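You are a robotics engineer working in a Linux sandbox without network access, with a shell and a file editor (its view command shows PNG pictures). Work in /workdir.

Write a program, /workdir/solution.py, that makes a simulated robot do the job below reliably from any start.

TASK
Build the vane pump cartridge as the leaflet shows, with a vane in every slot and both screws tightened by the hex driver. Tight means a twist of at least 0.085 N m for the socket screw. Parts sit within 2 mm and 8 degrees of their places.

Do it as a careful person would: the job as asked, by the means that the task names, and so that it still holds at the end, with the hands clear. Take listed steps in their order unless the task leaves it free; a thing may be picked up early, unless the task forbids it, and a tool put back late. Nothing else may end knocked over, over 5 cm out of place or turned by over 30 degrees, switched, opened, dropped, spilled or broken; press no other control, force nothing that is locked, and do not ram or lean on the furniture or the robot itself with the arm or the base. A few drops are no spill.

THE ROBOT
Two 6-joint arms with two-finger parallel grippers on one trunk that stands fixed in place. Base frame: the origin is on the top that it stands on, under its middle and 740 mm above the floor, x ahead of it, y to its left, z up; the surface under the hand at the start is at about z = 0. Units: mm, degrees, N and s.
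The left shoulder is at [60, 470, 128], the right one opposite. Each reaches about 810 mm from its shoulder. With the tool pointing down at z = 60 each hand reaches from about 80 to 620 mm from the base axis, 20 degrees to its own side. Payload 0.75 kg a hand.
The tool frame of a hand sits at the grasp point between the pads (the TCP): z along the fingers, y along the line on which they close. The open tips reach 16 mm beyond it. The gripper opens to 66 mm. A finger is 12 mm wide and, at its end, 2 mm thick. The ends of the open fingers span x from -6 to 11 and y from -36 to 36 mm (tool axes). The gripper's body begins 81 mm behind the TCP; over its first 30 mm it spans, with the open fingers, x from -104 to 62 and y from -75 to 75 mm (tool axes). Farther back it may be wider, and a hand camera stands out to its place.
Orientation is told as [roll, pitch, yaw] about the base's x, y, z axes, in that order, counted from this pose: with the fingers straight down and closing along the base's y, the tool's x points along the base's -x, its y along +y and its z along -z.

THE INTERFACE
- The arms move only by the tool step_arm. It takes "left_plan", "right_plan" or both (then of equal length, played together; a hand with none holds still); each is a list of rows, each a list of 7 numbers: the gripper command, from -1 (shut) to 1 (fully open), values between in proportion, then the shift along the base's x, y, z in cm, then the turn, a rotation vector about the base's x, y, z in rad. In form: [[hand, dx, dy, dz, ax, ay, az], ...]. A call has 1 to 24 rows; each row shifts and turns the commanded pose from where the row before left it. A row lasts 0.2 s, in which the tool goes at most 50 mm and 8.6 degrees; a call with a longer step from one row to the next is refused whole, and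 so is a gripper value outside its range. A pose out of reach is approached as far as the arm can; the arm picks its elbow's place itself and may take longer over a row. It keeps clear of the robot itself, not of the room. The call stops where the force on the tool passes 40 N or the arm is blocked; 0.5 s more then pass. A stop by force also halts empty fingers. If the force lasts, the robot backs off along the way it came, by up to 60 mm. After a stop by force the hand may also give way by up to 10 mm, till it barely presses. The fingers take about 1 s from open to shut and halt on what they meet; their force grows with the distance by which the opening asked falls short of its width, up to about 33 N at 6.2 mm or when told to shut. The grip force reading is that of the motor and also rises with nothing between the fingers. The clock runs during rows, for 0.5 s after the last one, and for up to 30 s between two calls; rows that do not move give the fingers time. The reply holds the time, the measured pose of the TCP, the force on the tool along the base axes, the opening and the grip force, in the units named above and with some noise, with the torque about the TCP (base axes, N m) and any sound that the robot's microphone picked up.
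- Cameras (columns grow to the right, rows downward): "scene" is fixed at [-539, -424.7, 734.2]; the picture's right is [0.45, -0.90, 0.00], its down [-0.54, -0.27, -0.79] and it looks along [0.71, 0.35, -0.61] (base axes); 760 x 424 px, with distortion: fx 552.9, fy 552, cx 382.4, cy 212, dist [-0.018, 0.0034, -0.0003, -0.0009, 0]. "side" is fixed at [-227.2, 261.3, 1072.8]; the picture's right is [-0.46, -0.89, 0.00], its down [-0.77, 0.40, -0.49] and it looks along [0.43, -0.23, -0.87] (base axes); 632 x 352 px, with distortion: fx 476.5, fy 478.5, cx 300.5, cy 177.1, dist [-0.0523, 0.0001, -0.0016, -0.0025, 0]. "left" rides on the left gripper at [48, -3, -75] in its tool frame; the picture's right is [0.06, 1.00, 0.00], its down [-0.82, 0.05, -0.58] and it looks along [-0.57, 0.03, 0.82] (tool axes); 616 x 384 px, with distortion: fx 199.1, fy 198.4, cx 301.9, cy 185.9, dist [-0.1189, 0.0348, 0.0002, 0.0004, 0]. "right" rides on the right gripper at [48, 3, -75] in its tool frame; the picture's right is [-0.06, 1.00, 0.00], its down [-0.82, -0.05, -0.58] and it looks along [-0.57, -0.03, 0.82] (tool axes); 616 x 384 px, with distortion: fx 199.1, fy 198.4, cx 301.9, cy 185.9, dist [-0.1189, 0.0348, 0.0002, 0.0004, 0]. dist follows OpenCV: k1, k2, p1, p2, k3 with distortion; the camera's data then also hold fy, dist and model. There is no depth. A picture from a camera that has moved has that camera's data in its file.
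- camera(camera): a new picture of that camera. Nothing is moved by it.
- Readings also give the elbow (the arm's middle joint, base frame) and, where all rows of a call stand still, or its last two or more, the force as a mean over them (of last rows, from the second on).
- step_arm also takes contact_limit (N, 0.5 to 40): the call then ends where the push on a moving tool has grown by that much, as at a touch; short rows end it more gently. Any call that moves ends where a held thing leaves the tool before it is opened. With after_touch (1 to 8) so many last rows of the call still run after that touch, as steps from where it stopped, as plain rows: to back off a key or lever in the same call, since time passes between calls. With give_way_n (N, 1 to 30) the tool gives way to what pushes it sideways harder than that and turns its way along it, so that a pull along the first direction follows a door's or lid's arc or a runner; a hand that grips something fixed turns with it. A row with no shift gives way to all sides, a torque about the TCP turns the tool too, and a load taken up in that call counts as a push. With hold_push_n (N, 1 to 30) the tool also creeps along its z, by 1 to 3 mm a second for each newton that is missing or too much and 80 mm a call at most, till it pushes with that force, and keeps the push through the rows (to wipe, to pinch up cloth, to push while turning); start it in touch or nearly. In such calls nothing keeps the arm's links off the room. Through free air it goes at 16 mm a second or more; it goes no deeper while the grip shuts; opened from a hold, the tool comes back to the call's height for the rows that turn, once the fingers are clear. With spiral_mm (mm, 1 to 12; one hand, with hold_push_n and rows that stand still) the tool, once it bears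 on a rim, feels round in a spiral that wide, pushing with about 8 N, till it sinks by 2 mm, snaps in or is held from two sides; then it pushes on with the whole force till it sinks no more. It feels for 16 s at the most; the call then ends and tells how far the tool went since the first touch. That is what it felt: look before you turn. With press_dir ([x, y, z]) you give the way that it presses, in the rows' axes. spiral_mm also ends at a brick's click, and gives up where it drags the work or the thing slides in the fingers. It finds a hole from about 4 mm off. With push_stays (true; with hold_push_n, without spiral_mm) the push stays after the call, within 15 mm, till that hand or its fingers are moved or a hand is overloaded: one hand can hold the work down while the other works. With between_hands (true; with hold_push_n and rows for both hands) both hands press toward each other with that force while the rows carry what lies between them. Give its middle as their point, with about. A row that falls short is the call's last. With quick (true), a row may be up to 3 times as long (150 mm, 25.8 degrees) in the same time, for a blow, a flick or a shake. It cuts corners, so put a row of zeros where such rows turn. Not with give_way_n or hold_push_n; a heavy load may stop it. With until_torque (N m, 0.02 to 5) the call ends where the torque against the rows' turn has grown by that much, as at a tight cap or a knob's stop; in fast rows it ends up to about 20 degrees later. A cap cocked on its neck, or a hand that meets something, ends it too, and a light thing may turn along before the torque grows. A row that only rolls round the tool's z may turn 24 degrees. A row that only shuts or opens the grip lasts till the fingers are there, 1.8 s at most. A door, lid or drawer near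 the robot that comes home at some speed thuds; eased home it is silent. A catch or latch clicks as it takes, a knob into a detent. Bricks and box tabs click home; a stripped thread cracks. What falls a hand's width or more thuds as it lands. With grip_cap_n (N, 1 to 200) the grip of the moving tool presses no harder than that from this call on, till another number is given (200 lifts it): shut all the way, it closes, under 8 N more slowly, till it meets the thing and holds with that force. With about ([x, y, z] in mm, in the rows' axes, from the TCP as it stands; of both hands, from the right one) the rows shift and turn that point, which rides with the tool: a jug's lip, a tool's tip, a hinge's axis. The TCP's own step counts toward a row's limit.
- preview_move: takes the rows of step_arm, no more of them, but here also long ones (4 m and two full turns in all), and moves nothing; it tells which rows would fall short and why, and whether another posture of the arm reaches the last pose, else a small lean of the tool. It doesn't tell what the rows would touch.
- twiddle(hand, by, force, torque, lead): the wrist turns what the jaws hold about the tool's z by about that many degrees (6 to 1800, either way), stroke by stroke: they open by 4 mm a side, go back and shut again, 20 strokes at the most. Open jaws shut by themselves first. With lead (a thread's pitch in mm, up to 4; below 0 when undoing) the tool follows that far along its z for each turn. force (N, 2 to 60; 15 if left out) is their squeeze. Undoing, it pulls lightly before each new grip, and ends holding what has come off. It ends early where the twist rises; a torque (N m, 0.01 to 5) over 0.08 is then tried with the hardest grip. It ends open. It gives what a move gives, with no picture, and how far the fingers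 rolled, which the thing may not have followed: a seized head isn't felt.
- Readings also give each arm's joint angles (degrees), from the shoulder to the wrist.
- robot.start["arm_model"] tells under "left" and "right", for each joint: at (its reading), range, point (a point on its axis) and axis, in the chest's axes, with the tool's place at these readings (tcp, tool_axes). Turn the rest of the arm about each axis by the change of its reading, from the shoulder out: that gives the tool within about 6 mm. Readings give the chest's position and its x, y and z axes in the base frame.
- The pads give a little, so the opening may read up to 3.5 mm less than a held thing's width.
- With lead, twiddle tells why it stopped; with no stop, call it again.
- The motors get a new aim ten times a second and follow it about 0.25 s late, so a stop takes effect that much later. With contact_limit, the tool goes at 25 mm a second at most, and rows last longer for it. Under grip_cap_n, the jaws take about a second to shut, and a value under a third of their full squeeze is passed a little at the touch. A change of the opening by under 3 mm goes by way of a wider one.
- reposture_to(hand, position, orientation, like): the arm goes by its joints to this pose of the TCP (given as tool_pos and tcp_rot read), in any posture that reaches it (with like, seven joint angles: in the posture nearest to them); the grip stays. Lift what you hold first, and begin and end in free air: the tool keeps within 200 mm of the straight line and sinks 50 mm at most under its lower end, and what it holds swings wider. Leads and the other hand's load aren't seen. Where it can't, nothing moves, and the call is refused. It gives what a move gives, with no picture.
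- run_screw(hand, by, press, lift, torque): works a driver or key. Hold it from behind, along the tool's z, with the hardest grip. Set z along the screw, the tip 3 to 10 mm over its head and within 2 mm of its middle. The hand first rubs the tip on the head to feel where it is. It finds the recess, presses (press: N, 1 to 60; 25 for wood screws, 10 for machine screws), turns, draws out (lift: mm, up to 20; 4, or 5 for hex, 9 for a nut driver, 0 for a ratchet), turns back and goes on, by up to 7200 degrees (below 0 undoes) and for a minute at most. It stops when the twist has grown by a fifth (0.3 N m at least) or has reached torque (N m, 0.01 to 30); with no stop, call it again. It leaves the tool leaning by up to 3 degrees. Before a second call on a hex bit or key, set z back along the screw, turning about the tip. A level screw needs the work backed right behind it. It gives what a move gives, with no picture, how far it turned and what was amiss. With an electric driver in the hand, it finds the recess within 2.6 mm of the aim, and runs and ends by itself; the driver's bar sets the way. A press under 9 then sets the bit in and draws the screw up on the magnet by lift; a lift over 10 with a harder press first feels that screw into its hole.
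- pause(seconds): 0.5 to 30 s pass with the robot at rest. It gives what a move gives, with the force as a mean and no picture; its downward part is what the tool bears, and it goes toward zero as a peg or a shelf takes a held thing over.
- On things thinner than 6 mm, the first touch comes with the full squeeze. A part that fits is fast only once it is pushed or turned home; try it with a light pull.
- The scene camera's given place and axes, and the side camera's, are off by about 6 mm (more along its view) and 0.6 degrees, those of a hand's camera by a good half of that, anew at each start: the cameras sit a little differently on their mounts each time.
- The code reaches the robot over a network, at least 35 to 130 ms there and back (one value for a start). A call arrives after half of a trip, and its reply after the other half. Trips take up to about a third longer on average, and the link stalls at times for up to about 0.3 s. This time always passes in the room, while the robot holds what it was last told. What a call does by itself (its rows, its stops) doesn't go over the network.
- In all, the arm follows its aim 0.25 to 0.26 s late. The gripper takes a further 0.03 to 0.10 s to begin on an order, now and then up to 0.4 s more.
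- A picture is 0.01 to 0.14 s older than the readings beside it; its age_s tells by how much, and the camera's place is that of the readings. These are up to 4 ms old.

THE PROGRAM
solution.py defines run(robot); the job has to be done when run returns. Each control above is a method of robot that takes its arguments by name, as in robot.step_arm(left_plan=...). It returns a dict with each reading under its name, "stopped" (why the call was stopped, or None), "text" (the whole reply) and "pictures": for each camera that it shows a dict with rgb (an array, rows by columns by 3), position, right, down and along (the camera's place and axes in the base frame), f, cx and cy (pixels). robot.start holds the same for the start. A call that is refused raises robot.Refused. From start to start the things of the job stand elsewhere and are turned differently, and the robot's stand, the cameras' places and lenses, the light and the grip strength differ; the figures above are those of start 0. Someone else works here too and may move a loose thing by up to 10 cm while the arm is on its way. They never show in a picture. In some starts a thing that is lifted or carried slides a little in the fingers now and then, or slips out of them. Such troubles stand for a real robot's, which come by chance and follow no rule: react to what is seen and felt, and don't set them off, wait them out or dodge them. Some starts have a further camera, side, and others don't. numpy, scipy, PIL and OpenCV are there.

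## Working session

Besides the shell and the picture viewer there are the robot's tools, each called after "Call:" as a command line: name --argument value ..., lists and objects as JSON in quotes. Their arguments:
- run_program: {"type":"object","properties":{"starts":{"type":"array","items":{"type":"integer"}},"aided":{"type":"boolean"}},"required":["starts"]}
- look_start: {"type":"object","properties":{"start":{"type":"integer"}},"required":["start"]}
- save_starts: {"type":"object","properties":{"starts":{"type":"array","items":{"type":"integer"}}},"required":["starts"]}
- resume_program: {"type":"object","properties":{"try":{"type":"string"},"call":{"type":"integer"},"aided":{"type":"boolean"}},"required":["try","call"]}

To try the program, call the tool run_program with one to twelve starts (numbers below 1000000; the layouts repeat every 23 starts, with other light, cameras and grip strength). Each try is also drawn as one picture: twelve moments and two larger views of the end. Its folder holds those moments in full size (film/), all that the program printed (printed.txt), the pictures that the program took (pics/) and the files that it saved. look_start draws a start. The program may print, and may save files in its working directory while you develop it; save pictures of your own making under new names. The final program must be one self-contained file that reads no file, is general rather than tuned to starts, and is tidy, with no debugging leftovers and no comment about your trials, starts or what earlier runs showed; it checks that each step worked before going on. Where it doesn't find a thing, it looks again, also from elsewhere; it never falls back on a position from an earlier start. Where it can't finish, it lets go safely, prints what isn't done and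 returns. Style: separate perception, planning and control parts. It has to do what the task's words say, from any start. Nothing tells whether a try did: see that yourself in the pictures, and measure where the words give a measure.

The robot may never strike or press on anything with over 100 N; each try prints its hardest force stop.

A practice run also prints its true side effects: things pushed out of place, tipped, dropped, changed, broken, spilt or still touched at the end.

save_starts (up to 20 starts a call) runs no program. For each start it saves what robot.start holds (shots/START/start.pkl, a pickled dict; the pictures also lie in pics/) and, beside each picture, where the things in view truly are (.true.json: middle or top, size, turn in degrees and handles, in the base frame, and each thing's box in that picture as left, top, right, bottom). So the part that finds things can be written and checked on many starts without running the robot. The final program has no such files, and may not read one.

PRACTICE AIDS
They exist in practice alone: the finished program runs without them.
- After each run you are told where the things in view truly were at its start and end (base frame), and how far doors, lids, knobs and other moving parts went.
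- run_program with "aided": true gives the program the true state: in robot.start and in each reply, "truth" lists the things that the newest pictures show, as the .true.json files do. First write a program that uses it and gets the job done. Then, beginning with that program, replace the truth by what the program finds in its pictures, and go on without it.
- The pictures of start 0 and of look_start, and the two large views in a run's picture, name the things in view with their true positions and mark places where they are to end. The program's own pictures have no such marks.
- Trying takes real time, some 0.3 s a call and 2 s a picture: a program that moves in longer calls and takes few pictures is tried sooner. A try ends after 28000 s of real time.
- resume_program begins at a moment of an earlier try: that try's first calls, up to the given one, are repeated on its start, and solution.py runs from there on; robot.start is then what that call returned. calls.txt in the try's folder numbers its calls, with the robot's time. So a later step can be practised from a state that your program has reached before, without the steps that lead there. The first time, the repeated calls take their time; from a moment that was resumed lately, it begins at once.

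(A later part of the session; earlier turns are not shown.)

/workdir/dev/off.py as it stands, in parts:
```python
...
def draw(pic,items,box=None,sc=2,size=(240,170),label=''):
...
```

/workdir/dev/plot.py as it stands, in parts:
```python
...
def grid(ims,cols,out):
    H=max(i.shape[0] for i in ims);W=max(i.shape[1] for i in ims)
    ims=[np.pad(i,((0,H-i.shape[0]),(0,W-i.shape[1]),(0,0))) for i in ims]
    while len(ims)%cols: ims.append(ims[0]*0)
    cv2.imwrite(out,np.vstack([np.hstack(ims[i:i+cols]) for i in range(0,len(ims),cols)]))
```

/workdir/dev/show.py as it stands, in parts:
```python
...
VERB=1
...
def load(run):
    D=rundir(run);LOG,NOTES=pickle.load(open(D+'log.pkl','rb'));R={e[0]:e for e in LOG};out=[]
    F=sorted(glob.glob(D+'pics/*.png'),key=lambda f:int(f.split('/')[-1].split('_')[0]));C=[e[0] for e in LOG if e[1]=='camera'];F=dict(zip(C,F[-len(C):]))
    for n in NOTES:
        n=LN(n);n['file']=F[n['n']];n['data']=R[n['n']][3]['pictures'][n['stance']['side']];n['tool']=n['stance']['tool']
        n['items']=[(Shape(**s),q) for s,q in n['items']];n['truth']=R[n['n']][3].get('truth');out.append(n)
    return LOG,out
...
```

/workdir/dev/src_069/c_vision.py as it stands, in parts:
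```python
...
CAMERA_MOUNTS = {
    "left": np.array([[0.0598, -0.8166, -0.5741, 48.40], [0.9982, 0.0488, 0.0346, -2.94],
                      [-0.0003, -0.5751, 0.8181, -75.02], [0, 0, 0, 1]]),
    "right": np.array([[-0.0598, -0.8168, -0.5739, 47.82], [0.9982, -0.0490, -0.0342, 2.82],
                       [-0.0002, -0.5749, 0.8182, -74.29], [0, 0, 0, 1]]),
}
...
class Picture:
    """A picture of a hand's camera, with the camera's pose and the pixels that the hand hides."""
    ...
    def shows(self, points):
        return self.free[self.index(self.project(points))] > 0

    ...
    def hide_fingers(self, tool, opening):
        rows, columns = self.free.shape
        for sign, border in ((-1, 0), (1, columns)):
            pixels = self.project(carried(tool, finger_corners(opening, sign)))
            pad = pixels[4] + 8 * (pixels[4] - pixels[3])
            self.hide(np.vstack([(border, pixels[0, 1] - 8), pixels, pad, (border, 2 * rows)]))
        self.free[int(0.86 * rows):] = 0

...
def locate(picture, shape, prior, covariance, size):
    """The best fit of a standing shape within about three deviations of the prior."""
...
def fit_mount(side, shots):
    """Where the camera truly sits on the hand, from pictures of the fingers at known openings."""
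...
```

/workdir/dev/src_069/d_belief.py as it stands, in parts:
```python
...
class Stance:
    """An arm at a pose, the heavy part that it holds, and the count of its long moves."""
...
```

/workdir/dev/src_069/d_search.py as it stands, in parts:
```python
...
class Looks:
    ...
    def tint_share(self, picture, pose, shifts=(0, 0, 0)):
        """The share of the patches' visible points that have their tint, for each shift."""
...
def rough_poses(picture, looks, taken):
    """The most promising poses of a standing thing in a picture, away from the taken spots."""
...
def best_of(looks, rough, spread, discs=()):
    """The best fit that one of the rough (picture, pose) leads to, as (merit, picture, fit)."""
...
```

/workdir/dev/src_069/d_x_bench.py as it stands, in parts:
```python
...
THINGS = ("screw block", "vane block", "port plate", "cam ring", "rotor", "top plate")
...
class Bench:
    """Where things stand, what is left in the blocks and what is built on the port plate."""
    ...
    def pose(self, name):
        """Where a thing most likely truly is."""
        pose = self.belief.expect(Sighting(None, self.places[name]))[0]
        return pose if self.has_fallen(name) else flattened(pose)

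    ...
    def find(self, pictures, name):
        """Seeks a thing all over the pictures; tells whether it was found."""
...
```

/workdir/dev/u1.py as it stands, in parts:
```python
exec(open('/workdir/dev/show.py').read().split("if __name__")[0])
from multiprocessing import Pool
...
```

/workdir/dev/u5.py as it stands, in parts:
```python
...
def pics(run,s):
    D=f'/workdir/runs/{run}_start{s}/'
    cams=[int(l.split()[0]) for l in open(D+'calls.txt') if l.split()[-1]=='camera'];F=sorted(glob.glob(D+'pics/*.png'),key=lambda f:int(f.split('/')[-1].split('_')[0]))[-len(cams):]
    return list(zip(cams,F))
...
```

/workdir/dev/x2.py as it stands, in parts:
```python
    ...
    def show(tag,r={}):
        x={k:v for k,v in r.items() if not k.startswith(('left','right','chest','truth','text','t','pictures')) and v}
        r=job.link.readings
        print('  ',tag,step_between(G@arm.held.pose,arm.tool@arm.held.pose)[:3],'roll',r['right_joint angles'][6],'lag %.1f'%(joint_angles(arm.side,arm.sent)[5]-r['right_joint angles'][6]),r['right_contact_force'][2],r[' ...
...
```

```bash
cd /workdir && cat dev/off.py; echo ------; cat dev/show.py | head -40; echo ------; cat src/c_vision.py; grep -n "def survey_poses" -A22 src/e_z_handling.py; ls dev | tr '\n' ' '; ls runs | awk -F_ '{print $1}' | uniq -c | tail -14 | tr '\n' ' '; nproc
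```

```text
import glob,pickle,time,sys
for f in sorted(glob.glob('/workdir/src/[a-y]_*.py')): exec(compile(open(f).read(),f,'exec'))
np.set_printoptions(suppress=True,precision=2,linewidth=200)
def toolof(rd,h):
    M=np.eye(4);M[:3,:3]=Rotation.from_euler('xyz',rd[h+'_tcp_rot'],degrees=True).as_matrix();M[:3,3]=rd[h+'_tool_pos'];return M@DOWN
def draw(pic,items,box=None,sc=2,size=(240,170),label=''):
    if box is None:
        c=pic.project(carried(items[0][1],(0,0,15))) ;x=int(np.clip(c[0]-size[0]/2,0,616-size[0]));y=int(np.clip(c[1]-size[1]/2,0,384-size[1]));box=(x,y,x+size[0],y+size[1])
    im=np.uint8(255*(pic.rgb/255)**.75)[box[1]:box[3],box[0]:box[2],::-1];im=cv2.resize(np.ascontiguousarray(im),None,fx=sc,fy=sc,interpolation=cv2.INTER_CUBIC)
    for (shape,pose),col in zip(items,((0,0,255),(0,255,0),(255,0,255))*9):
        P,_=pic.samples(shape,pose)
        for (u,v),s in zip(pic.project(P),pic.shows(P)): cv2.circle(im,(int((u-box[0]+.5)*sc),int((v-box[1]+.5)*sc)),0 if sc<3 else 1,col if s else (255,255,0),-1)
    cv2.putText(im,label,(3,14),0,.45,(0,255,255),1)
    return im
def grid(ims,cols,out='/workdir/v/a.png'):
    ims=list(ims);H=max(i.shape[0] for i in ims);W=max(i.shape[1] for i in ims)
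    ims=[np.pad(i,((0,H-i.shape[0]),(0,W-i.shape[1]),(0,0))) for i in ims]
    while len(ims)%cols: ims.append(ims[0]*0)
    cv2.imwrite(out,np.vstack([np.hstack(ims[i:i+cols]) for i in range(0,len(ims),cols)]))
------
exec(open('/workdir/dev/off.py').read())
import zlib,json
def say(*a): 
    if VERB: print(*a)
VERB=1
def note(*a): pass
def rundir(run): return glob.glob(f'/workdir/runs/{run.replace("s","_start") if "_" not in run else run}{"" if "s" in run else "*"}')[0].rstrip('/')+'/'
class LN(dict):
    def __missing__(n,k):
        d=dict(n['data']);d['rgb']=cv2.imread(n['file'])[...,::-1]
        p=Picture(d,n['camera'],Stance(**n['stance']));p.free=np.unpackbits(np.frombuffer(zlib.decompress(n['free']),np.uint8)).reshape(p.free.shape);return p
def load(run):
    D=rundir(run);LOG,NOTES=pickle.load(open(D+'log.pkl','rb'));R={e[0]:e for e in LOG};out=[]
    F=sorted(glob.glob(D+'pics/*.png'),key=lambda f:int(f.split('/')[-1].split('_')[0]));C=[e[0] for e in LOG if e[1]=='camera'];F=dict(zip(C,F[-len(C):]))
    for n in NOTES:
        n=LN(n);n['file']=F[n['n']];n['data']=R[n['n']][3]['pictures'][n['stance']['side']];n['tool']=n['stance']['tool']
        n['items']=[(Shape(**s),q) for s,q in n['items']];n['truth']=R[n['n']][3].get('truth');out.append(n)
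    return LOG,out
if __name__=='__main__':
    o=dict(a.split('=') for a in sys.argv[2:]);LOG,N=load(sys.argv[1])
    lo,hi=map(int,o.get('r','0,99999').split(','));N=[n for n in N if lo<=n['n']<=hi]
    if 'n' in o: N=[n for n in N if str(n['n']) in o['n'].split(',')]
    box=tuple(map(int,o.get('box','185,20,425,220').split(',')))
    grid([draw(n['pic'],n['items'] if 'raw' not in o else [],box,float(o.get('sc',1.5)),label=str(n['n'])+' '+n['tag']) for n in N[:int(o.get('max',16))]],int(o.get('cols',4)))
------
# ============================================================================
# PERCEPTION: PICTURES AND FITS
# ============================================================================

CAMERA_MOUNTS = {
    "left": np.array([[0.0598, -0.8166, -0.5741, 48.40], [0.9982, 0.0488, 0.0346, -2.94],
                      [-0.0003, -0.5751, 0.8181, -75.02], [0, 0, 0, 1]]),
    "right": np.array([[-0.0598, -0.8168, -0.5739, 47.82], [0.9982, -0.0490, -0.0342, 2.82],
                       [-0.0002, -0.5749, 0.8182, -74.29], [0, 0, 0, 1]]),
}
MOUNT_SPREAD = np.array([3.0, 3.0, 4.0, 0.3, 0.3, 0.3])
DIRECTIONS = 8  # edges are sorted into this many directions
EDGE_NOISE = 0.6  # px
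FINE_SHARE, GOOD_SHARE, FAIR_SHARE = 0.65, 0.55, 0.47  # of a fitted shape's samples that lie on edges


def finger_corners(opening, sign):
    """A finger's outline in the tool frame: down its back, across its tip, up its pad."""
    y = opening / 2
    back, rear = np.array([8.19, y + 2.1, TIP_Z]), np.array([-1.45, y - 0.08, TIP_Z])
    corners = [back + 30 * np.array([0.203, 0.418, -1]), back, (8.19, y - 0.02, TIP_Z),
               rear, rear + 30 * np.array([-0.365, 0.10, -1])]
    return np.array(corners) * (1, sign, 1)


def finger_shape(opening):
    edges = []
    for sign in (-1, 1):
        corners = finger_corners(opening, sign)
        for a, b in (corners[:2], corners[2:4], corners[3:]):
            inset = 2 * (b - a) / norm(b - a)
            edges.append(segment(a + inset, b - inset, step=norm(b - a) / 14))
    return Shape(edges)


class Picture:
    """A picture of a hand's camera, with the camera's pose and the pixels that the hand hides."""

    def __init__(self, data, camera, stance=None):
        self.data, self.camera, self.stance = data, camera, stance
        self.rgb = np.asarray(data["rgb"], np.float32)
        self.smooth = cv2.GaussianBlur(self.rgb, (0, 0), 0.6)
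        self.free = np.zeros(self.rgb.shape[:2], np.uint8)
        self.free[3:-3, 3:-3] = 1

    def project(self, points):
        local = carried(inv(self.camera), points)
        depth = np.maximum(local[..., 2], 1.0)
        x, y = np.clip(local[..., 0] / depth, -3, 3), np.clip(local[..., 1] / depth, -3, 3)
        k1, k2, p1, p2, k3 = self.data.get("dist", np.zeros(5))
        r2 = x * x + y * y
        gain = 1 + r2 * (k1 + r2 * (k2 + r2 * k3))
        u = x * gain + 2 * p1 * x * y + p2 * (r2 + 2 * x * x)
        v = y * gain + 2 * p2 * x * y + p1 * (r2 + 2 * y * y)
        return np.stack([self.data["f"] * u + self.data["cx"],
                         self.data.get("fy", self.data["f"]) * v + self.data["cy"]], -1)

    def index(self, pixels):
        rows, columns = self.free.shape
        return (np.clip(pixels[..., 1] + 0.5, 0, rows - 1).astype(int),
                np.clip(pixels[..., 0] + 0.5, 0, columns - 1).astype(int))

    def shows(self, points):
        return self.free[self.index(self.project(points))] > 0

    def colours(self, points):
        return self.smooth[self.index(self.project(points))]

    def hide(self, outline):
        outline = np.round(outline).astype(np.int32)
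        cv2.fillPoly(self.free, [outline], 0)
        cv2.polylines(self.free, [outline], True, 0, 5)

    def hide_fingers(self, tool, opening):
        rows, columns = self.free.shape
        for sign, border in ((-1, 0), (1, columns)):
            pixels = self.project(carried(tool, finger_corners(opening, sign)))
            pad = pixels[4] + 8 * (pixels[4] - pixels[3])
            self.hide(np.vstack([(border, pixels[0, 1] - 8), pixels, pad, (border, 2 * rows)]))
        self.free[int(0.86 * rows):] = 0

    def hide_solid(self, points):
        self.hide(cv2.convexHull(self.project(points).astype(np.float32))[:, 0])

    @cached_property
    def tint(self):
        """How much redder than the bench each pixel is, as a log ratio of red to blue."""
        redness = np.log((self.smooth[..., 0] + 6) / (self.smooth[..., 2] + 6))
        return redness - np.median(redness[(self.free > 0) & (redness > -0.2)])

    @cached_property
    def edge_distance(self):
        """For each direction, how far each pixel lies from an edge that runs that way."""
        tone = cv2.GaussianBlur(16 * np.sqrt(self.rgb + 8), (0, 0), 0.9)
        dx, dy = cv2.Sobel(tone, -1, 1, 0), cv2.Sobel(tone, -1, 0, 1)
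        channel = np.hypot(dx, dy).argmax(2)[..., None]
        dx, dy = (np.take_along_axis(d, channel, 2)[..., 0] for d in (dx, dy))
        floor = max(10.0, 2.0 * float(np.median(np.hypot(dx, dy))))
        on_edge = cv2.Canny(np.int16(dx), np.int16(dy), floor, 2 * floor, L2gradient=True) > 0
        running = np.arctan2(dx, -dy) * DIRECTIONS / np.pi
        return np.array([cv2.distanceTransform(
            np.uint8(~(on_edge & (abs(wrapped(running - k, DIRECTIONS)) < 1))), cv2.DIST_L2, 3)
            for k in range(DIRECTIONS)])

    def samples(self, shape, pose):
        """The shape's visible samples, as points and tangents in the outer frame."""
        samples = shape.seen_from((inv(pose) @ self.camera)[:3, 3])
        return carried(pose, samples[:, :3]), samples[:, 3:] @ pose[:3, :3].T

    def trace(self, points, tangents):
        pixels = self.project(points)
        along = self.project(points + 0.1 * tangents) - pixels
        return pixels, along / (norm(along, axis=-1, keepdims=True) + 1e-9)

    def match(self, shape, pose, shifts, slack, most=160):
        """How well the shape's edges lie on the picture's (0 to 1), for each shift of the pose."""
        points, tangents = self.samples(shape, pose)
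        chosen = np.linspace(0, len(points) - 1, min(most, len(points))).astype(int)
        points, (_, along) = points[chosen], self.trace(points[chosen], tangents[chosen])
        running = np.round(np.arctan2(along[:, 1], along[:, 0]) * DIRECTIONS / np.pi).astype(int)
        where = self.index(self.project(np.float32(points + np.reshape(shifts, (-1, 1, 3)))))
        near = np.maximum(0, 1 - self.edge_distance[(running % DIRECTIONS, *where)] / slack)
        free = self.free[where]
        return (near * free).sum(1) / (free.sum(1) + 0.15 * len(points) + 1e-9)

    def nearest_edges(self, pixels, along, reach):
        """For each sample, the way across it to the best edge within reach, and if there is one."""
        across = np.c_[-along[:, 1], along[:, 0]]
        ways = np.arange(-reach - 1, reach + 1.01, 0.25)
        profile = 0
        for aside in (-1, 0, 1):
            line = np.float32((pixels + aside * along)[:, None] + ways[:, None] * across[:, None])
            profile = profile + cv2.remap(self.smooth, line, None, cv2.INTER_CUBIC) / 3
        slope, ways = norm(profile[:, 4:] - profile[:, :-4], axis=2), ways[3:-3]
        before, middle, after = slope[:, :-2], slope[:, 1:-1], slope[:, 2:]
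        peak = (middle > before) & (middle >= after) & (middle > 2.5 + 0.025 * profile[:, 3:-3].mean(2))
        merit = peak * np.sqrt(middle) * np.exp(-(ways / reach) ** 2)
        best = np.arange(len(pixels)), merit.argmax(1)
        bend = np.minimum((before - 2 * middle + after)[best], -1e-6)
        return ways[best[1]] + 0.125 * np.clip((before - after)[best] / bend, -1, 1), peak.any(1)


@dataclass
class Fit:
    """A fitted pose. step and weight are the picture's own estimate and its information."""
    pose: np.ndarray
    step: np.ndarray
    weight: np.ndarray
    hits: int = 0
    shown: int = 0

    @property
    def share(self):
        return self.hits / (self.shown + 5)


def refine(picture, shape, prior, covariance, start, reaches=(6, 4, 3, 2, 1.5, 1.5)):
    """Draws the shape's edges onto the picture's, within what the prior allows."""
    fit = Fit(start, np.zeros(6), np.zeros((6, 6)))
    firmness = inv(covariance)
    for reach in reaches:
        points, tangents = picture.samples(shape, fit.pose)
        shown = picture.shows(points)
        if shown.sum() < 6:
            return Fit(start, np.zeros(6), np.zeros((6, 6)))
        points = points[shown]
        pixels, along = picture.trace(points, tangents[shown])
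        way, found = picture.nearest_edges(pixels, along, reach)
        by_shift = ((picture.project(points + 0.1 * np.eye(3)[:, None]) - pixels)
                    * np.c_[-along[:, 1], along[:, 0]]).sum(2).T / 0.1
        slopes = np.c_[by_shift, np.radians(np.cross(points - fit.pose[:3, 3], by_shift))]
        to_prior, step = step_between(fit.pose, prior), np.zeros(6)
        for _ in range(4):
            trust = found / (1 + ((way - slopes @ step) / (0.4 * reach)) ** 2) ** 2
            weighted = slopes.T * trust / (EDGE_NOISE * reach / 1.5) ** 2
            weight = weighted @ slopes
            step = np.linalg.solve(weight + firmness, weighted @ way + firmness @ to_prior)
        hits = found & (abs(way - slopes @ step) < 0.7)
        weight += 1e-4 * np.eye(6)
        own_step = np.linalg.solve(weight, weighted @ (way - slopes @ step))
        fit = Fit(nudged(fit.pose, step), own_step, weight, int(hits.sum()), len(points))
    return fit


def better(fit, rivals, margin=1.12):
    """The fit, unless one of its rivals is clearly better."""
    rival = max(rivals, key=lambda rival: rival.hits)
    return rival if rival.share > GOOD_SHARE and rival.hits > margin * fit.hits + 8 else fit


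def locate(picture, shape, prior, covariance, size):
    """The best fit of a standing shape within about three deviations of the prior."""
    spread = 3 * np.sqrt(np.diag(covariance))
    pitch = 3 * norm(prior[:3, 3] - picture.camera[:3, 3]) / picture.data["f"]
    shifts = np.array(list(itertools.product(
        *map(symmetric_range, np.minimum(spread[:3], (40, 40, 10)), (pitch, pitch, 10)))))
    guesses = []
    for turn in symmetric_range(min(spread[5], 90), np.degrees(1.5 * pitch / size)):
        scores = picture.match(shape, prior @ upright(yaw=turn), shifts, slack=5)
        guesses += [(scores[i], *shifts[i], turn) for i in np.argsort(-scores)[:4]]
    starts = []
    for _, *guess in sorted(guesses, reverse=True):
        distances = (norm(np.subtract(guess, other) * (1, 1, 1, np.radians(size))) for other in starts)
        if len(starts) < 5 and all(distance > 2.5 * pitch for distance in distances):
            starts.append(guess)
    fits = [refine(picture, shape, prior, covariance, frame(shift) @ prior @ upright(yaw=turn))
            for *shift, turn in starts]
    fits.append(refine(picture, shape, prior, covariance, prior, (3, 2, 1.5, 1.5)))

    def merit(fit):
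        strayed = step_between(prior, fit.pose)
        return fit.hits / (fit.shown + 40) - min(0.1, 0.005 * strayed @ np.linalg.solve(covariance, strayed))

    return max(fits, key=merit)


def best_turn(picture, shape, pose, half_range, play=0.2):
    """The best fit of a shape that may turn about its own axis, and shift by its play."""
    turns = symmetric_range(half_range, 1.5)
    scores = [picture.match(shape, pose @ upright(yaw=turn), (0, 0, 0), slack=2.5)[0] for turn in turns]
    start = pose @ upright(yaw=turns[np.argmax(scores)])
    covariance = np.diag([play, play, 0.2, 0.1, 0.1, 3]) ** 2
    return refine(picture, shape, start, covariance, start, (2 + play, 2, 1.5, 1.5))


def fit_mount(side, shots):
    """Where the camera truly sits on the hand, from pictures of the fingers at known openings."""
    nominal = CAMERA_MOUNTS[side]
    lens = frame(nominal[:3, 3])
    prior, covariance = lens, np.diag(MOUNT_SPREAD ** 2)
    for data, opening in shots:
        picture, shape = Picture(data, nominal), finger_shape(opening).at(inv(lens))
        spread = 3.2 * np.sqrt(np.diag(covariance))
        shifts = np.array(list(itertools.product(*(symmetric_range(s, 0.8) for s in spread[:3]))))
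        best = shifts[np.argsort(-picture.match(shape, prior, shifts, slack=3))[:40:8]]
        fit = max((refine(picture, shape, prior, covariance, frame(shift) @ prior, (3, 2, 1.5, 1, 1))
                   for shift in best), key=lambda fit: fit.hits)
        if fit.share < 0.6:
            return None
        prior, covariance = fit.pose, inv(inv(covariance) + fit.weight)
    return lens @ inv(prior) @ nominal


199:def survey_poses(side, second_round=False):
200-    views = (((60, 300), (110, 90), (210, 130), (280, 300)) if second_round
201-             else ((220, 380), (130, 270), (130, 160), (150, 50)))
202-    return [survey_pose(side, x, y * np.sign(SHOULDERS[side][1])) for x, y in views]
203-
204-
205-def search_poses(side, pose, fallen):
206-    """Views of the place where a thing was: close ones if it fell there, wide ones if it is gone."""
207-    outward = polar(1, bearing(SHOULDERS[side] - pose[:3, 3]))
208-    if fallen:
209-        return [survey_pose(side, *pose[:2, 3] + way * outward, height)
210-                for way, height in ((30, 200), (70, 220), (30, 260), (60, 300))]
211-    return sorted(survey_poses(side) + survey_poses(side, True),
212-                  key=lambda view: norm((view - pose)[:2, 3] - 90 * outward))
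213-
214-
215-def rest_pose(side):
216-    return upright(250, 0.93 * SHOULDERS[side][1], 220) @ DOWN
217-
218-
a1.py acc.py after.pkl base0.py c0.py c1.py c2.py c3.py c4.py chk.pkl d1.py drv.py e1.py e2.py e3.py e4.py e5.py e6.py ed.py end.py end2.py end3.py ev.sh f9.py final_068.py final_069.py geo.py h1.py h10.py h11.pkl h11.py h11v.pkl h11v.py h12.py h12v.py h13.py h14.py h15.py h16.pkl h16.py h17.npy h17.py h18.py h2.py h3.py h4.py h5.py h6.py h7.py h8.py h9.pkl h9.py held_discs.pkl held_drivers.pkl heldset.pkl hv.py insp.pkl j1.py j2.py j3.py j4.py kin.py lay.py lint.py m1.py m2.py m3.py m4.py m5.py m6.py m7.py m8.py m9.py meas.py meas2.py meas3.py meas4.py multi.py mv.py n1.py n2.py n3.py n4.py off.py p1.py plot.py pv.py r0.py r1.py r2.py r3.py s.sh show.py sl.py src_023 src_027 src_031 src_035 src_042 src_043 src_044 src_045 src_046 src_047 src_051 src_056 src_064 src_066 src_068 src_069 src_proto t1.py t2.py t3.py t4.py t5.py tools.py u1.py u2.py u3.py u4.py u5.py v1.py v2.py v3.py v4.py v5.py v6.py v7.py vanes.pkl x1.py x10.py x11.py x12.py x2.py x20.py x21.py x3.py x4.py x5.py x6.py x60.py x61.py x62.py x63.py x7.py x70.py x71.py x8.py x_drag.py x_drag2.py x_pinch.py x_turn.py x_wipe.py z1.py       1 058       1 059       1 060       1 061       1 062       1 063      12 064       4 065      12 066       2 067      12 068      12 069       2 070      11 071 2
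```

```bash
cd /workdir && sed -n 1,93p src/d_belief.py; grep -n "def stance" -A8 src/f_control.py; grep -n "def survey_pose(" -A10 src/e_z_handling.py; sed -n 60,115p src/e_plan.py; ls shots | wc -l; ls shots/0/pics; python3 - <<'E'
import glob,json,numpy as np,pickle
T={}
for f in glob.glob('/workdir/shots/*/pics/*.true.json'):
    s=int(f.split('/')[3]);d=json.load(open(f));d=d if isinstance(d,list) else d.get('things',d)
    for t in d:
        T.setdefault(s%23,{})[t['name']]=t
pickle.dump(T,open('/workdir/dev/truth23.pkl','wb'))
print(T[0]['top plate']);print(T[0].get('leaflet'))
for k in sorted(T):
    g=lambda n:np.round((T[k][n].get('centre') or T[k][n].get('middle'))[:2]).astype(int).tolist() if n in T[k] else None
    print(k,[g(n) for n in ('port plate','cam ring','slotted rotor','top plate','vane block','screw block','leaflet')])
E
```

```text
# ============================================================================
# PERCEPTION: WHERE THINGS LIE BY AN ARM'S READINGS
# ============================================================================

JOINT_ERROR = np.array([1.1, 0.7, 0.9, 1.5, 2.0, 2.5])  # lasting offsets of the joints' readings
JOINT_WANDER = np.array([0.08, 0.2, 0.25, 0.25, 0.3, 0.3])  # offsets that change with the posture
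POSTURE_SCALE = np.array([40.0, 20.0, 30.0, 25.0, 30.0, 120.0])
TOOL_ERROR = np.array([1.0, 1.0, 1.0, 0.6, 0.6, 0.6])
JOINT_PLAY = np.array([0.04, 0.06, 0.08, 0.22, 0.22, 0.15])  # offsets that change with each long move
LOAD_ERROR = np.array([0.02, 0.3, 0.4, 0.3, 0.4, 0.05])  # further offsets under a heavy part
SIGHTING_NOISE = np.array([0.12, 0.12, 0.25, 0.2, 0.2, 0.12])


@dataclass(eq=False)
class Place:
    """A thing's rough pose; doubt is the variance of its position and of its turn so far.

    It stands flat on the bench, unless it has fallen.
    """
    pose: np.ndarray
    doubt: np.ndarray = field(default_factory=lambda: np.square([15.0, 6.0]))
    fallen: bool = False

    def loosen(self, shift, turn):
        self.doubt = self.doubt + np.square([shift, turn])


@dataclass
class Stance:
    """An arm at a pose, the heavy part that it holds, and the count of its long moves."""
    side: str
    tool: np.ndarray
    load: str
    visit: int


class Sighting:
    """A place as an arm in some stance reads it; with no stance, the place itself."""

    def __init__(self, stance, place):
        self.stance, self.place, self.doubt = stance, place, place.doubt
        if stance:
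            tool, point = stance.tool, place.pose[:3, 3]
            self.angles = joint_angles(stance.side, tool)
            self.by_joint = joint_jacobian(stance.side, tool, point)
            self.by_tool = TOOL_ERROR * np.c_[np.vstack([tool[:3, :3], np.zeros((3, 3))]),
                                              by_turns(tool[:3, 3], tool[:3, :3].T, point)]

    def covariance(self, other):
        result, mine, theirs = np.zeros((6, 6)), self.stance, other.stance
        if mine and theirs and mine.side == theirs.side:
            alike = np.exp(-0.5 * np.sum(((self.angles - other.angles) / POSTURE_SCALE) ** 2))
            same_load = mine.load is not None and mine.load == theirs.load
            variance = (JOINT_ERROR ** 2 + alike * JOINT_WANDER ** 2 + same_load * LOAD_ERROR ** 2
                        + (mine.visit == theirs.visit) * JOINT_PLAY ** 2)
            result += (self.by_joint * variance) @ other.by_joint.T + self.by_tool @ other.by_tool.T
        if self.place is other.place:
            variance = np.repeat(np.minimum(self.doubt, other.doubt), 3)
            if not self.place.fallen:
                variance[2:5] = 0.1, 0.02, 0.02
            result += np.diag(variance)
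        return result


class Belief:
    """A Gaussian process over all sightings: the arms' errors and the things' places together."""

    def __init__(self):
        self.sightings = []
        self.factor = np.zeros((0, 0))  # Cholesky factor of the sightings' covariance
        self.whitened = np.zeros(0)

    def _condition(self, sighting):
        links = np.zeros((0, 6))
        if self.sightings:
            cross = np.vstack([old.covariance(sighting) for old in self.sightings])
            links = solve_triangular(self.factor, cross, lower=True, check_finite=False)
        return links, links.T @ self.whitened, sighting.covariance(sighting) - links.T @ links

    def expect(self, sighting):
        """The thing's pose as that arm reads it in that posture, and the covariance of it."""
        _, mean, covariance = self._condition(sighting)
        return nudged(sighting.place.pose, mean), covariance + np.diag(SIGHTING_NOISE ** 2)

    def learn(self, sighting, fit):
        links, mean, covariance = self._condition(sighting)
        surprise = step_between(sighting.place.pose, fit.pose) + fit.step - mean
        corner = np.linalg.cholesky(covariance + np.diag(SIGHTING_NOISE ** 2) + inv(fit.weight))
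        self.factor = np.block([[self.factor, np.zeros_like(links)], [links.T, corner]])
        self.whitened = np.r_[self.whitened, solve_triangular(corner, surprise, lower=True)]
        self.sightings.append(sighting)


85:    def stance(self, tool):
86-        load = self.held.name if self.held and self.held.name in DISC_SIZES else None
87-        return Stance(self.side, tool, load, self.visit)
88-
89-    def shoot(self):
90-        return self.link.call("camera", camera=self.side)["pictures"][self.side]
91-
92-    def _send(self, steps, **options):
93-        """Plays one row for each step of the command; tells whether all of them ran."""
193:def survey_pose(side, x, y, height=300):
194-    """The tool with its camera at a point, looking down and toward the middle of the bench."""
195-    tool = upright(yaw=-90 * np.sign(SHOULDERS[side][1])) @ DOWN @ frame(turn=(0, 7, 0))
196-    return in_reach(side, frame((x, y, height) - (tool @ CAMERA_MOUNTS[side])[:3, 3]) @ tool, 0.95)
197-
198-
199-def survey_poses(side, second_round=False):
200-    views = (((60, 300), (110, 90), (210, 130), (280, 300)) if second_round
201-             else ((220, 380), (130, 270), (130, 160), (150, 50)))
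202-    return [survey_pose(side, x, y * np.sign(SHOULDERS[side][1])) for x, y in views]
203-
    return [nudged(start, step_between(start, end) * part / count) for part in range(1, count)] + [end]


def bulk(bench, name, worked_on):
    """A thing as obstacles in its own frame; of the thing worked on, only what stands out."""
    def posts(sockets, radius, length):
        return [(*socket[:2, 3], radius, 0, socket[2, 3] + length) for socket in sockets]

    if name == "screw block":
        driver = posts(bench.stock["hex driver"], HANDLE_RADIUS + 1, DRIVER_LENGTH)
        return driver if worked_on else (
            driver + [(x, 0, 24, 0, BLOCK_SIZE[2]) for x in range(-85, 86, 34)]
            + posts([DRIVER_SOCKET], COLLAR_RADIUS, COLLAR_TOP)
            + posts(bench.stock["pin"] + bench.stock["screw"], HEAD_RADIUS, SCREW_LENGTH))
    pins = posts(bench.built["pin"], PIN_RADIUS, PIN_LENGTH - 1)
    if worked_on:
        return pins if name == "port plate" else []
    if name == "vane block":
        return posts(VANE_SOCKETS, 18, VANE_HEIGHT)
    if name == "port plate":
        layers = {"rotor": (ROTOR_RADIUS, 0, RING_TOP), "cam ring": (DISC_RADIUS, 0, RING_TOP),
                  "top plate": (DISC_RADIUS, 0, RING_TOP + HUB_TOP)}
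        return (pins + [(0, 0, DISC_RADIUS, 0, PORT_HEIGHT), (0, 0, SHAFT_RADIUS, 0, SHAFT_TOP)]
                + [(0, 0, *layer) for kind, layer in layers.items() if bench.built[kind]])
    return [(0, 0, DISC_SIZES[name], 0, HUB_TOP + DISC_SIZES[name] * norm(bench.pose(name)[:2, 2]))]


def in_reach(side, tool, most=0.985):
    """The pose, drawn toward the shoulder as far as need be."""
    inward = polar(3, bearing(SHOULDERS[side] - tool[:3, 3]))
    for _ in range(100):
        if stretch(side, tool) > most:
            tool = upright(*inward) @ tool
    return tool


class Planner:
    """Judges poses and finds ways among the things on the bench.

    Beyond the span of the things along x, room is left for a leaflet that leans away.
    """

    def __init__(self, bench, *worked_on):
        poses = {name: bench.pose(name) for name in bench.places}
        obstacles = [drum for name, pose in poses.items()
                     for drum in Shape(drums=bulk(bench, name, name in worked_on)).at(pose).drums]
        along_x = [0, 260] + [pose[0, 3] for pose in poses.values()] + [drum[0] for drum in obstacles]
        self.obstacles = np.vstack([STAND, np.reshape(obstacles, (-1, 5))])
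        self.span = (min(along_x) - 60, max(along_x) + 60)

    def room(self, tool, body):
        points = carried(tool, body)
        lean = 0.45 * points[:, 2] + 1000 * (points[:, 2] > 285)
        to_ends = np.minimum(points[:, 0] - self.span[0], self.span[1] - points[:, 0]) + lean
        return min(clearance(points, self.obstacles), float(to_ends.min()))

23
000_left.json
000_left.png
000_left.true.json
000_right.json
000_right.png
000_right.true.json
000_scene.json
000_scene.png
000_scene.true.json
000_side.json
000_side.png
000_side.true.json
{'name': 'top plate', 'centre': [181.0, 172.0, 12.0], 'size': [84.0, 84.0, 23.0], 'yaw': -164.0, 'tilt': 0, 'foot_top_z': [0.0, 23.0], 'box': [-377, -436, -248, -356]}
None
0 [[130, 37], [246, -66], [79, 187], [181, 172], None, None, None]
1 [[176, 24], [224, -116], [250, -302], [-3, -184], None, None, None]
2 [[257, 170], [252, 19], [25, 221], [179, 336], None, None, None]
3 [[153, 18], [210, -319], [126, -149], [64, -310], None, None, None]
4 [[116, 28], [270, 189], [120, 275], [-5, 235], None, None, None]
5 [[210, -118], [12, 118], [202, -2], [207, 102], None, None, None]
6 [[215, -20], [35, 131], [179, 178], [153, 327], None, None, None]
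7 [[139, 10], [-13, 269], [188, 347], [126, 154], None, None, None]
8 [[177, -11], [85, 239], [18, 103], [323, 213], None, None, None]
9 [[188, 38], [67, 154], [53, 299], [251, 213], None, None, None]
10 [[115, 34], [108, 177], [54, 319], [248, 144], None, None, None]
11 [[231, -75], [49, -142], [310, -232], [132, -279], None, None, None]
12 [[15, 136], [215, -227], [151, 66], [144, -39], None, None, None]
13 [[174, -95], [105, 97], [259, 214], [265, 103], None, None, None]
14 [[161, 99], [104, 216], [-19, 158], [287, 322], None, None, None]
15 [[228, 53], [63, 316], [118, -26], [114, 187], None, None, None]
16 [[128, 36], [3, 134], [-89, 301], [8, 315], None, None, None]
17 [[196, -6], [-4, 121], [66, 276], [245, 208], None, None, None]
18 [[174, -6], [180, -177], [222, -354], [-44, -315], None, None, None]
19 [[217, 78], [28, 160], [76, 312], [239, 241], None, None, None]
20 [[129, 44], [138, 247], [125, 343], [249, 8], None, None, None]
21 [[130, -80], [118, 64], [69, 167], [288, 297], [48, -261], [253, -273], [454, -50]]
22 [[147, -79], [215, -390], [-33, -112], [176, -210], None, None, None]
```

```bash
cd /workdir && cat > dev/w1.py <<'E'
exec(open('/workdir/dev/show.py').read().split("if __name__")[0])
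from multiprocessing import Pool
cv2.setNumThreads(1);VERB=0
T=pickle.load(open('/workdir/dev/truth23.pkl','rb'))
def data(f):
    d=json.load(open(f[:-3]+'json'));d['rgb']=cv2.imread(f)[...,::-1];M=np.eye(4);M[:3]=np.c_[d['right'],d['down'],d['along'],d['position']]
    u,_,v=np.linalg.svd(M[:3,:3]);M[:3,:3]=u@v;return d,M
def survey_pics(D):
    cams=[int(l.split()[0]) for l in open(D+'calls.txt') if l.split()[-1]=='camera'];F=sorted(glob.glob(D+'pics/*.png'),key=lambda f:int(f.split('/')[-1].split('_')[0]))[-len(cams):]
    side=lambda f:'left' if 'left' in f.split('/')[-1] else 'right'
    mounts={}
    for k in (0,2):
        m=fit_mount(side(F[k]),[(data(F[k])[0],66),(data(F[k+1])[0],20)]);mounts[side(F[k])]=CAMERA_MOUNTS[side(F[k])] if m is None else m
    P=[]
    for i,f in enumerate(F[4:12]):
        d,M=data(f);tool=M@inv(mounts[side(f)]);p=Picture(d,M,Stance(side(f),tool,None,i));p.hide_fingers(tool,66);p.n=i;P.append(p)
    return P
def one(D):
    s=int(D.rstrip('/').split('start')[1]);P=survey_pics(D);b=Bench();out=[];log=[]
    globals()['say']=lambda *a:log.append(a)
    t0=time.process_time()
    for name in THINGS:
        log.clear();n0=len(b.belief.sightings);ok=b.find(P,name);t=T[s%23].get('slotted rotor' if name=='rotor' else name)
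        f=[l for l in log if l[0]=='  find'][-1]
        err=norm(b.pose(name)[:2,3]-t['centre'][:2]) if ok and t else -1
        out.append((name,ok,f[2],round(err),len(b.belief.sightings)-n0,sum(l[0]=='  look' for l in log),f[3]))
    return D,out,time.process_time()-t0
if __name__=='__main__':
    DS=[d for a in sys.argv[1:] for d in sorted(glob.glob(f'/workdir/runs/{a}*/'))]
    R=Pool(2).map(one,DS,1);pickle.dump(R,open('/workdir/dev/w1.pkl','wb'))
    for D,out,t in R:
        print(D.split('/')[-2],'%2d s'%t,' | '.join('%s%.2f e%d %d/%d'%('' if ok else 'NO ',m,e,k-1,n) for _,ok,m,e,k,n,_ in out), [(o[0],o[6]) for o in out if o[3]>35] or '')
E
export OMP_NUM_THREADS=1 OPENBLAS_NUM_THREADS=1; time timeout 560 python3 dev/w1.py 069 071
```

```text
069_start153 36 s 0.64 e-1 1/1 | 0.74 e-1 1/1 | 0.74 e12 4/4 | 0.83 e4 1/1 | 0.79 e5 4/4 | 0.70 e1 3/3 
069_start154 52 s 0.74 e-1 3/3 | 0.75 e-1 1/1 | 0.80 e5 5/5 | 0.70 e7 2/2 | NO 0.44 e-1 -1/0 | 0.69 e9 1/1 
069_start155 39 s 0.78 e-1 3/3 | 0.80 e-1 0/0 | 0.78 e25 4/4 | 0.69 e8 1/1 | 0.74 e8 0/0 | 0.64 e4 2/2 
069_start156 52 s 0.74 e-1 2/2 | 0.67 e-1 2/2 | 0.76 e10 4/4 | 0.79 e6 3/3 | 0.80 e9 1/1 | 0.63 e5 0/0 
069_start157 34 s 0.77 e-1 2/2 | 0.69 e-1 1/1 | 0.74 e12 3/3 | 0.76 e9 2/2 | 0.70 e10 1/1 | 0.61 e11 2/2 
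069_start158 33 s 0.75 e-1 4/4 | 0.66 e-1 2/2 | 0.72 e5 4/4 | 0.80 e4 2/2 | 0.73 e5 1/1 | 0.63 e2 3/3 
069_start159 41 s 0.78 e9 2/2 | 0.68 e10 1/1 | 0.72 e9 3/3 | 0.78 e5 4/4 | 0.68 e2 2/2 | 0.56 e8 1/1 
069_start160 36 s 0.70 e-1 2/2 | 0.79 e-1 2/2 | 0.75 e9 5/5 | 0.74 e5 1/1 | 0.72 e11 1/1 | 0.67 e5 3/3 
069_start161 37 s 0.80 e-1 2/2 | 0.83 e-1 2/2 | 0.76 e2 5/5 | 0.77 e3 3/3 | 0.77 e4 2/2 | 0.66 e3 3/3 
069_start162 35 s 0.60 e-1 1/1 | 0.71 e-1 2/2 | 0.75 e3 4/4 | 0.73 e5 4/4 | 0.77 e8 1/1 | 0.70 e7 0/0 
069_start163 33 s 0.79 e-1 3/3 | 0.75 e-1 1/1 | 0.79 e6 2/2 | 0.75 e6 2/2 | 0.77 e7 1/1 | 0.68 e2 1/1 
069_start168 39 s 0.71 e-1 2/2 | 0.74 e-1 2/2 | 0.76 e2 3/3 | 0.72 e8 0/0 | 0.77 e2 1/1 | 0.70 e3 3/3 
071_start164 33 s 0.71 e-1 2/2 | 0.80 e-1 1/1 | 0.77 e4 4/4 | 0.81 e13 1/1 | 0.78 e11 3/3 | 0.69 e14 1/1 
071_start165 36 s 0.78 e-1 4/4 | 0.80 e-1 1/1 | 0.73 e6 4/4 | 0.74 e13 3/3 | 0.79 e9 0/0 | 0.62 e8 2/2 
071_start166 33 s 0.67 e-1 1/1 | 0.73 e-1 1/1 | 0.75 e11 3/3 | 0.72 e18 1/1 | 0.72 e11 4/4 | 0.71 e9 5/5 
071_start167 33 s 0.81 e-1 3/3 | 0.77 e-1 1/1 | 0.77 e6 3/3 | 0.79 e8 2/2 | 0.71 e11 3/3 | 0.68 e9 1/1 
071_start169 33 s 0.76 e-1 2/2 | 0.77 e-1 2/2 | 0.79 e4 3/3 | 0.78 e12 1/1 | 0.75 e16 1/1 | 0.55 e283 0/0 [('top plate', (157, 237, array([422.61, -41.46,  -4.36]), array([-0.05, -0.05]), 74))]
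071_start170 35 s 0.82 e-1 4/4 | 0.80 e-1 3/3 | 0.81 e6 4/4 | 0.81 e8 2/2 | 0.79 e10 1/1 | 0.67 e8 2/2 
071_start171 33 s 0.70 e-1 5/5 | 0.79 e-1 2/2 | 0.78 e9 4/4 | 0.80 e10 3/3 | 0.75 e9 1/1 | 0.63 e10 2/2 
071_start172 31 s 0.75 e-1 3/3 | 0.73 e-1 2/2 | 0.73 e7 4/4 | 0.75 e6 3/3 | 0.69 e17 2/2 | 0.69 e14 1/1 
071_start173 36 s 0.73 e-1 3/3 | 0.66 e-1 3/3 | 0.69 e15 2/2 | 0.81 e7 2/2 | 0.80 e14 4/4 | 0.76 e5 4/4 
071_start174 30 s 0.72 e-1 1/1 | 0.80 e-1 2/2 | 0.79 e10 4/4 | 0.75 e13 4/4 | 0.67 e12 2/2 | 0.65 e12 1/1 
071_start175 35 s 0.78 e-1 4/4 | 0.77 e-1 1/1 | 0.78 e6 4/4 | 0.80 e6 1/1 | 0.75 e3 0/0 | 0.62 e11 1/1 
real	7m27.476s
user	14m25.853s
sys	0m3.421s
```

```bash
cd /workdir && cat > dev/w2.py <<'E'
exec(open('/workdir/dev/w1.py').read().split("def one(D)")[0])
P=survey_pics('/workdir/runs/071_start169/');b=Bench()
for name in THINGS[:-1]: b.find(P,name)
looks=b.looks('top plate');taken=[b.pose(o)[:2,3] for o in b.places]
rough=sorted(((sc,p,q) for p in P for sc,q in rough_poses(p,looks,taken)),key=lambda g:-g[0]);ims=[]
for sc,p,q in rough[:8]:
    m,_,f=best_of(looks,[(p,q)],(3,3,6,2.5,2.5))
    oth=[(o.n,round(norm((o.camera-f.pose)[:2,3])),round(locate(o,looks.shape,f.pose,np.diag([3,3,3,1.5,1.5,2.])**2,42).share,2)) for o in P if o is not p and o.shows(f.pose[:3,3])]
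    print(round(sc,2),p.n,p.camera[:3,3].round(),'merit %.2f'%m,f.hits,f.shown,'tint %.2f'%looks.tint_share(p,f.pose)[0],f.pose[:3,3].round(),oth)
    ims.append(draw(p,[(looks.shape,f.pose)],sc=3,size=(140,110),label='%d %.2f'%(p.n,m)))
grid(ims,4,'/workdir/v/false169.png')
E
export OMP_NUM_THREADS=1 OPENBLAS_NUM_THREADS=1; python3 dev/w2.py
```

```text
1.15 7 [150. -51. 300.] merit 0.55 157 237 tint 0.96 [423. -41.  -4.] [(0, 468, 0.11), (3, 287, 0.17), (4, 395, 0.22)]
1.1 0 [220. 381. 299.] merit 0.55 159 241 tint 0.96 [300. 209.  -1.] [(1, 179, 0.54), (2, 177, 0.52), (4, 595, 0.28), (5, 508, 0.3), (6, 406, 0.35), (7, 300, 0.46)]
1.1 7 [150. -51. 300.] merit 0.50 106 164 tint 0.94 [316. 216.  -1.] [(0, 191, 0.17), (1, 192, 0.21), (2, 194, 0.16), (4, 604, 0.33), (5, 520, 0.75), (6, 419, 0.65)]
0.91 2 [130. 160. 300.] merit 0.49 139 239 tint 0.96 [305. 221. -12.] [(0, 181, 0.3), (1, 180, 0.55), (4, 607, 0.3), (5, 520, 0.33), (6, 418, 0.34), (7, 312, 0.44)]
0.81 6 [ 130. -159.  300.] merit 0.32 71 179 tint 0.94 [ 371. -251.   -2.] [(0, 649, 0.26), (1, 572, 0.25), (2, 476, 0.28), (5, 241, 0.35)]
0.79 1 [132. 269. 300.] merit 0.40 112 234 tint 0.96 [292. 220.  -1.] [(0, 176, 0.55), (2, 173, 0.38), (4, 605, 0.28), (5, 516, 0.34), (6, 413, 0.34), (7, 306, 0.32)]
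0.79 5 [ 130. -270.  300.] merit 0.36 73 155 tint 0.94 [-38.  54.  -1.] [(3, 189, 0.23)]
0.71 5 [ 130. -270.  300.] merit 0.34 98 239 tint 0.96 [ 380. -241.   -6.] [(0, 642, 0.19), (1, 568, 0.17), (2, 473, 0.44), (6, 263, 0.33)]
```

View /workdir/v/false169.png

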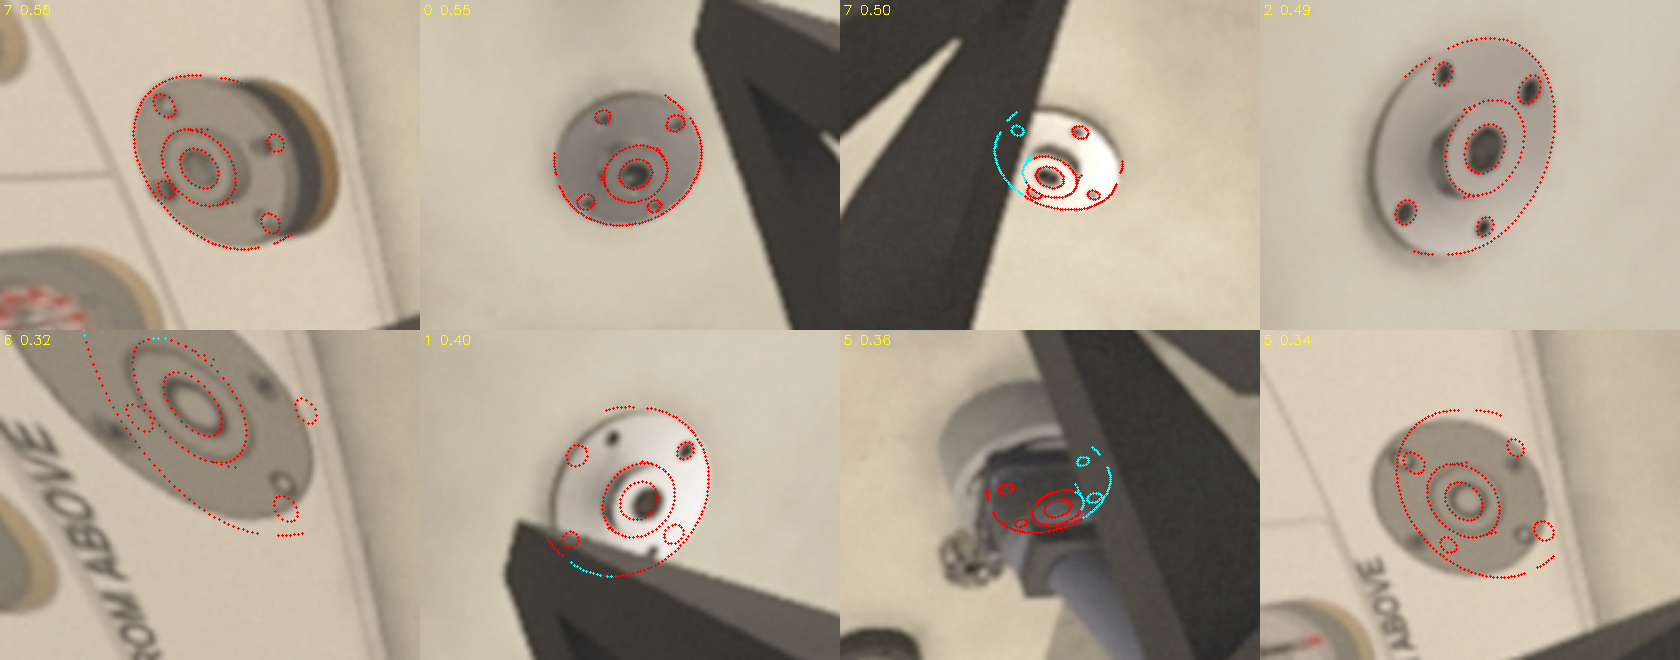

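```bash
cd /workdir && cp dev/w1.pkl dev/w1_keep.pkl && cat > dev/w3.py <<'E'
exec(open('/workdir/dev/w1.py').read().split("def one(D)")[0])
BL={int(D.rstrip('/').split('start')[1])%23:[o[6][2][:2] for o in out[:2]] for D,out,_ in pickle.load(open('/workdir/dev/w1_keep.pkl','rb'))}
def one(D):
    s=int(D.rstrip('/').split('start')[1]);P=survey_pics(D);taken=list(BL[s%23]);out={}
    for name in THINGS[2:]:
        looks=Bench().looks(name);t=np.array(T[s%23]['slotted rotor' if name=='rotor' else name]['centre'][:2])
        rough=sorted(((sc,p,q) for p in P for sc,q in rough_poses(p,looks,taken)),key=lambda g:-g[0])
        F=[best_of(looks,[g[1:]],(3,3,6,2.5,2.5)) for g in rough[:6]]
        out[name]=[(m,p.n,f.pose[:2,3],norm(f.pose[:2,3]-t),norm((p.camera-f.pose)[:2,3])) for m,p,f in F if f];taken.append(t)
    return s,out
if __name__=='__main__':
    DS=[d for a in sys.argv[1:] for d in sorted(glob.glob(f'/workdir/runs/{a}*/'))]
    pickle.dump(Pool(2).map(one,DS,1),open('/workdir/dev/w3.pkl','wb'))
E
export OMP_NUM_THREADS=1 OPENBLAS_NUM_THREADS=1; time timeout 560 python3 dev/w3.py 064 066 068 069 071; cat > dev/w4.py <<'E'
import pickle,numpy as np
R=pickle.load(open('/workdir/dev/w3.pkl','rb'));print(len(R))
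for bonus in (0,.1,.15,.2):
    print('bonus',bonus)
    for name in R[0][1]:
        M=[]
        for s,o in R:
            C=o[name];sc=[(c[0]+bonus*any(d[1]!=c[1] and np.linalg.norm(d[2]-c[2])<35 for d in C),c) for c in C if c[0]>=.45]
            g=max([v for v,c in sc if c[3]<45],default=0);bad=[(v,c) for v,c in sc if c[3]>=45]
            if bad: v,c=max(bad,key=lambda x:x[0]);M.append((round(float(g-v),2),s,round(float(c[0]),2),c[2].round().astype(int).tolist()))
        print('  ',name,len(M),'with a fair false one; least margins',sorted(M)[:5])
E
python3 dev/w4.py
```

```text
59
bonus 0
   port plate 0 with a fair false one; least margins []
   cam ring 12 with a fair false one; least margins [(0.2, 107, 0.48, [122, 164]), (0.21, 132, 0.46, [249, 188]), (0.21, 143, 0.48, [192, 77]), (0.21, 166, 0.51, [190, 72]), (0.26, 165, 0.48, [-16, 27])]
   rotor 0 with a fair false one; least margins []
   top plate 32 with a fair false one; least margins [(-0.0, 133, 0.48, [-171, -72]), (-0.0, 169, 0.55, [423, -41]), (0.02, 142, 0.55, [410, 263]), (0.03, 146, 0.6, [421, -35]), (0.03, 159, 0.53, [418, 25])]
bonus 0.1
   port plate 0 with a fair false one; least margins []
   cam ring 12 with a fair false one; least margins [(0.21, 143, 0.48, [192, 77]), (0.21, 166, 0.51, [190, 72]), (0.3, 107, 0.48, [122, 164]), (0.31, 132, 0.46, [249, 188]), (0.35, 135, 0.45, [251, 1])]
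   rotor 0 with a fair false one; least margins []
   top plate 32 with a fair false one; least margins [(-0.0, 133, 0.48, [-171, -72]), (0.03, 159, 0.53, [418, 25]), (0.1, 169, 0.55, [423, -41]), (0.12, 142, 0.55, [410, 263]), (0.12, 163, 0.55, [412, 121])]
bonus 0.15
   port plate 0 with a fair false one; least margins []
   cam ring 12 with a fair false one; least margins [(0.21, 143, 0.48, [192, 77]), (0.21, 166, 0.51, [190, 72]), (0.35, 107, 0.48, [122, 164]), (0.35, 135, 0.45, [251, 1]), (0.36, 132, 0.46, [249, 188])]
   rotor 0 with a fair false one; least margins []
   top plate 32 with a fair false one; least margins [(-0.0, 133, 0.48, [-171, -72]), (0.03, 159, 0.53, [418, 25]), (0.12, 163, 0.55, [412, 121]), (0.15, 140, 0.55, [422, 125]), (0.15, 169, 0.55, [423, -41])]
bonus 0.2
   port plate 0 with a fair false one; least margins []
   cam ring 12 with a fair false one; least margins [(0.21, 143, 0.48, [192, 77]), (0.21, 166, 0.51, [190, 72]), (0.35, 135, 0.45, [251, 1]), (0.4, 107, 0.48, [122, 164]), (0.41, 132, 0.46, [249, 188])]
   rotor 0 with a fair false one; least margins []
   top plate 32 with a fair false one; least margins [(-0.0, 133, 0.48, [-171, -72]), (0.03, 159, 0.53, [418, 25]), (0.12, 163, 0.55, [412, 121]), (0.15, 140, 0.55, [422, 125]), (0.16, 124, 0.48, [415, 128])]
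real	6m32.361s
user	12m40.796s
sys	0m0.920s
```

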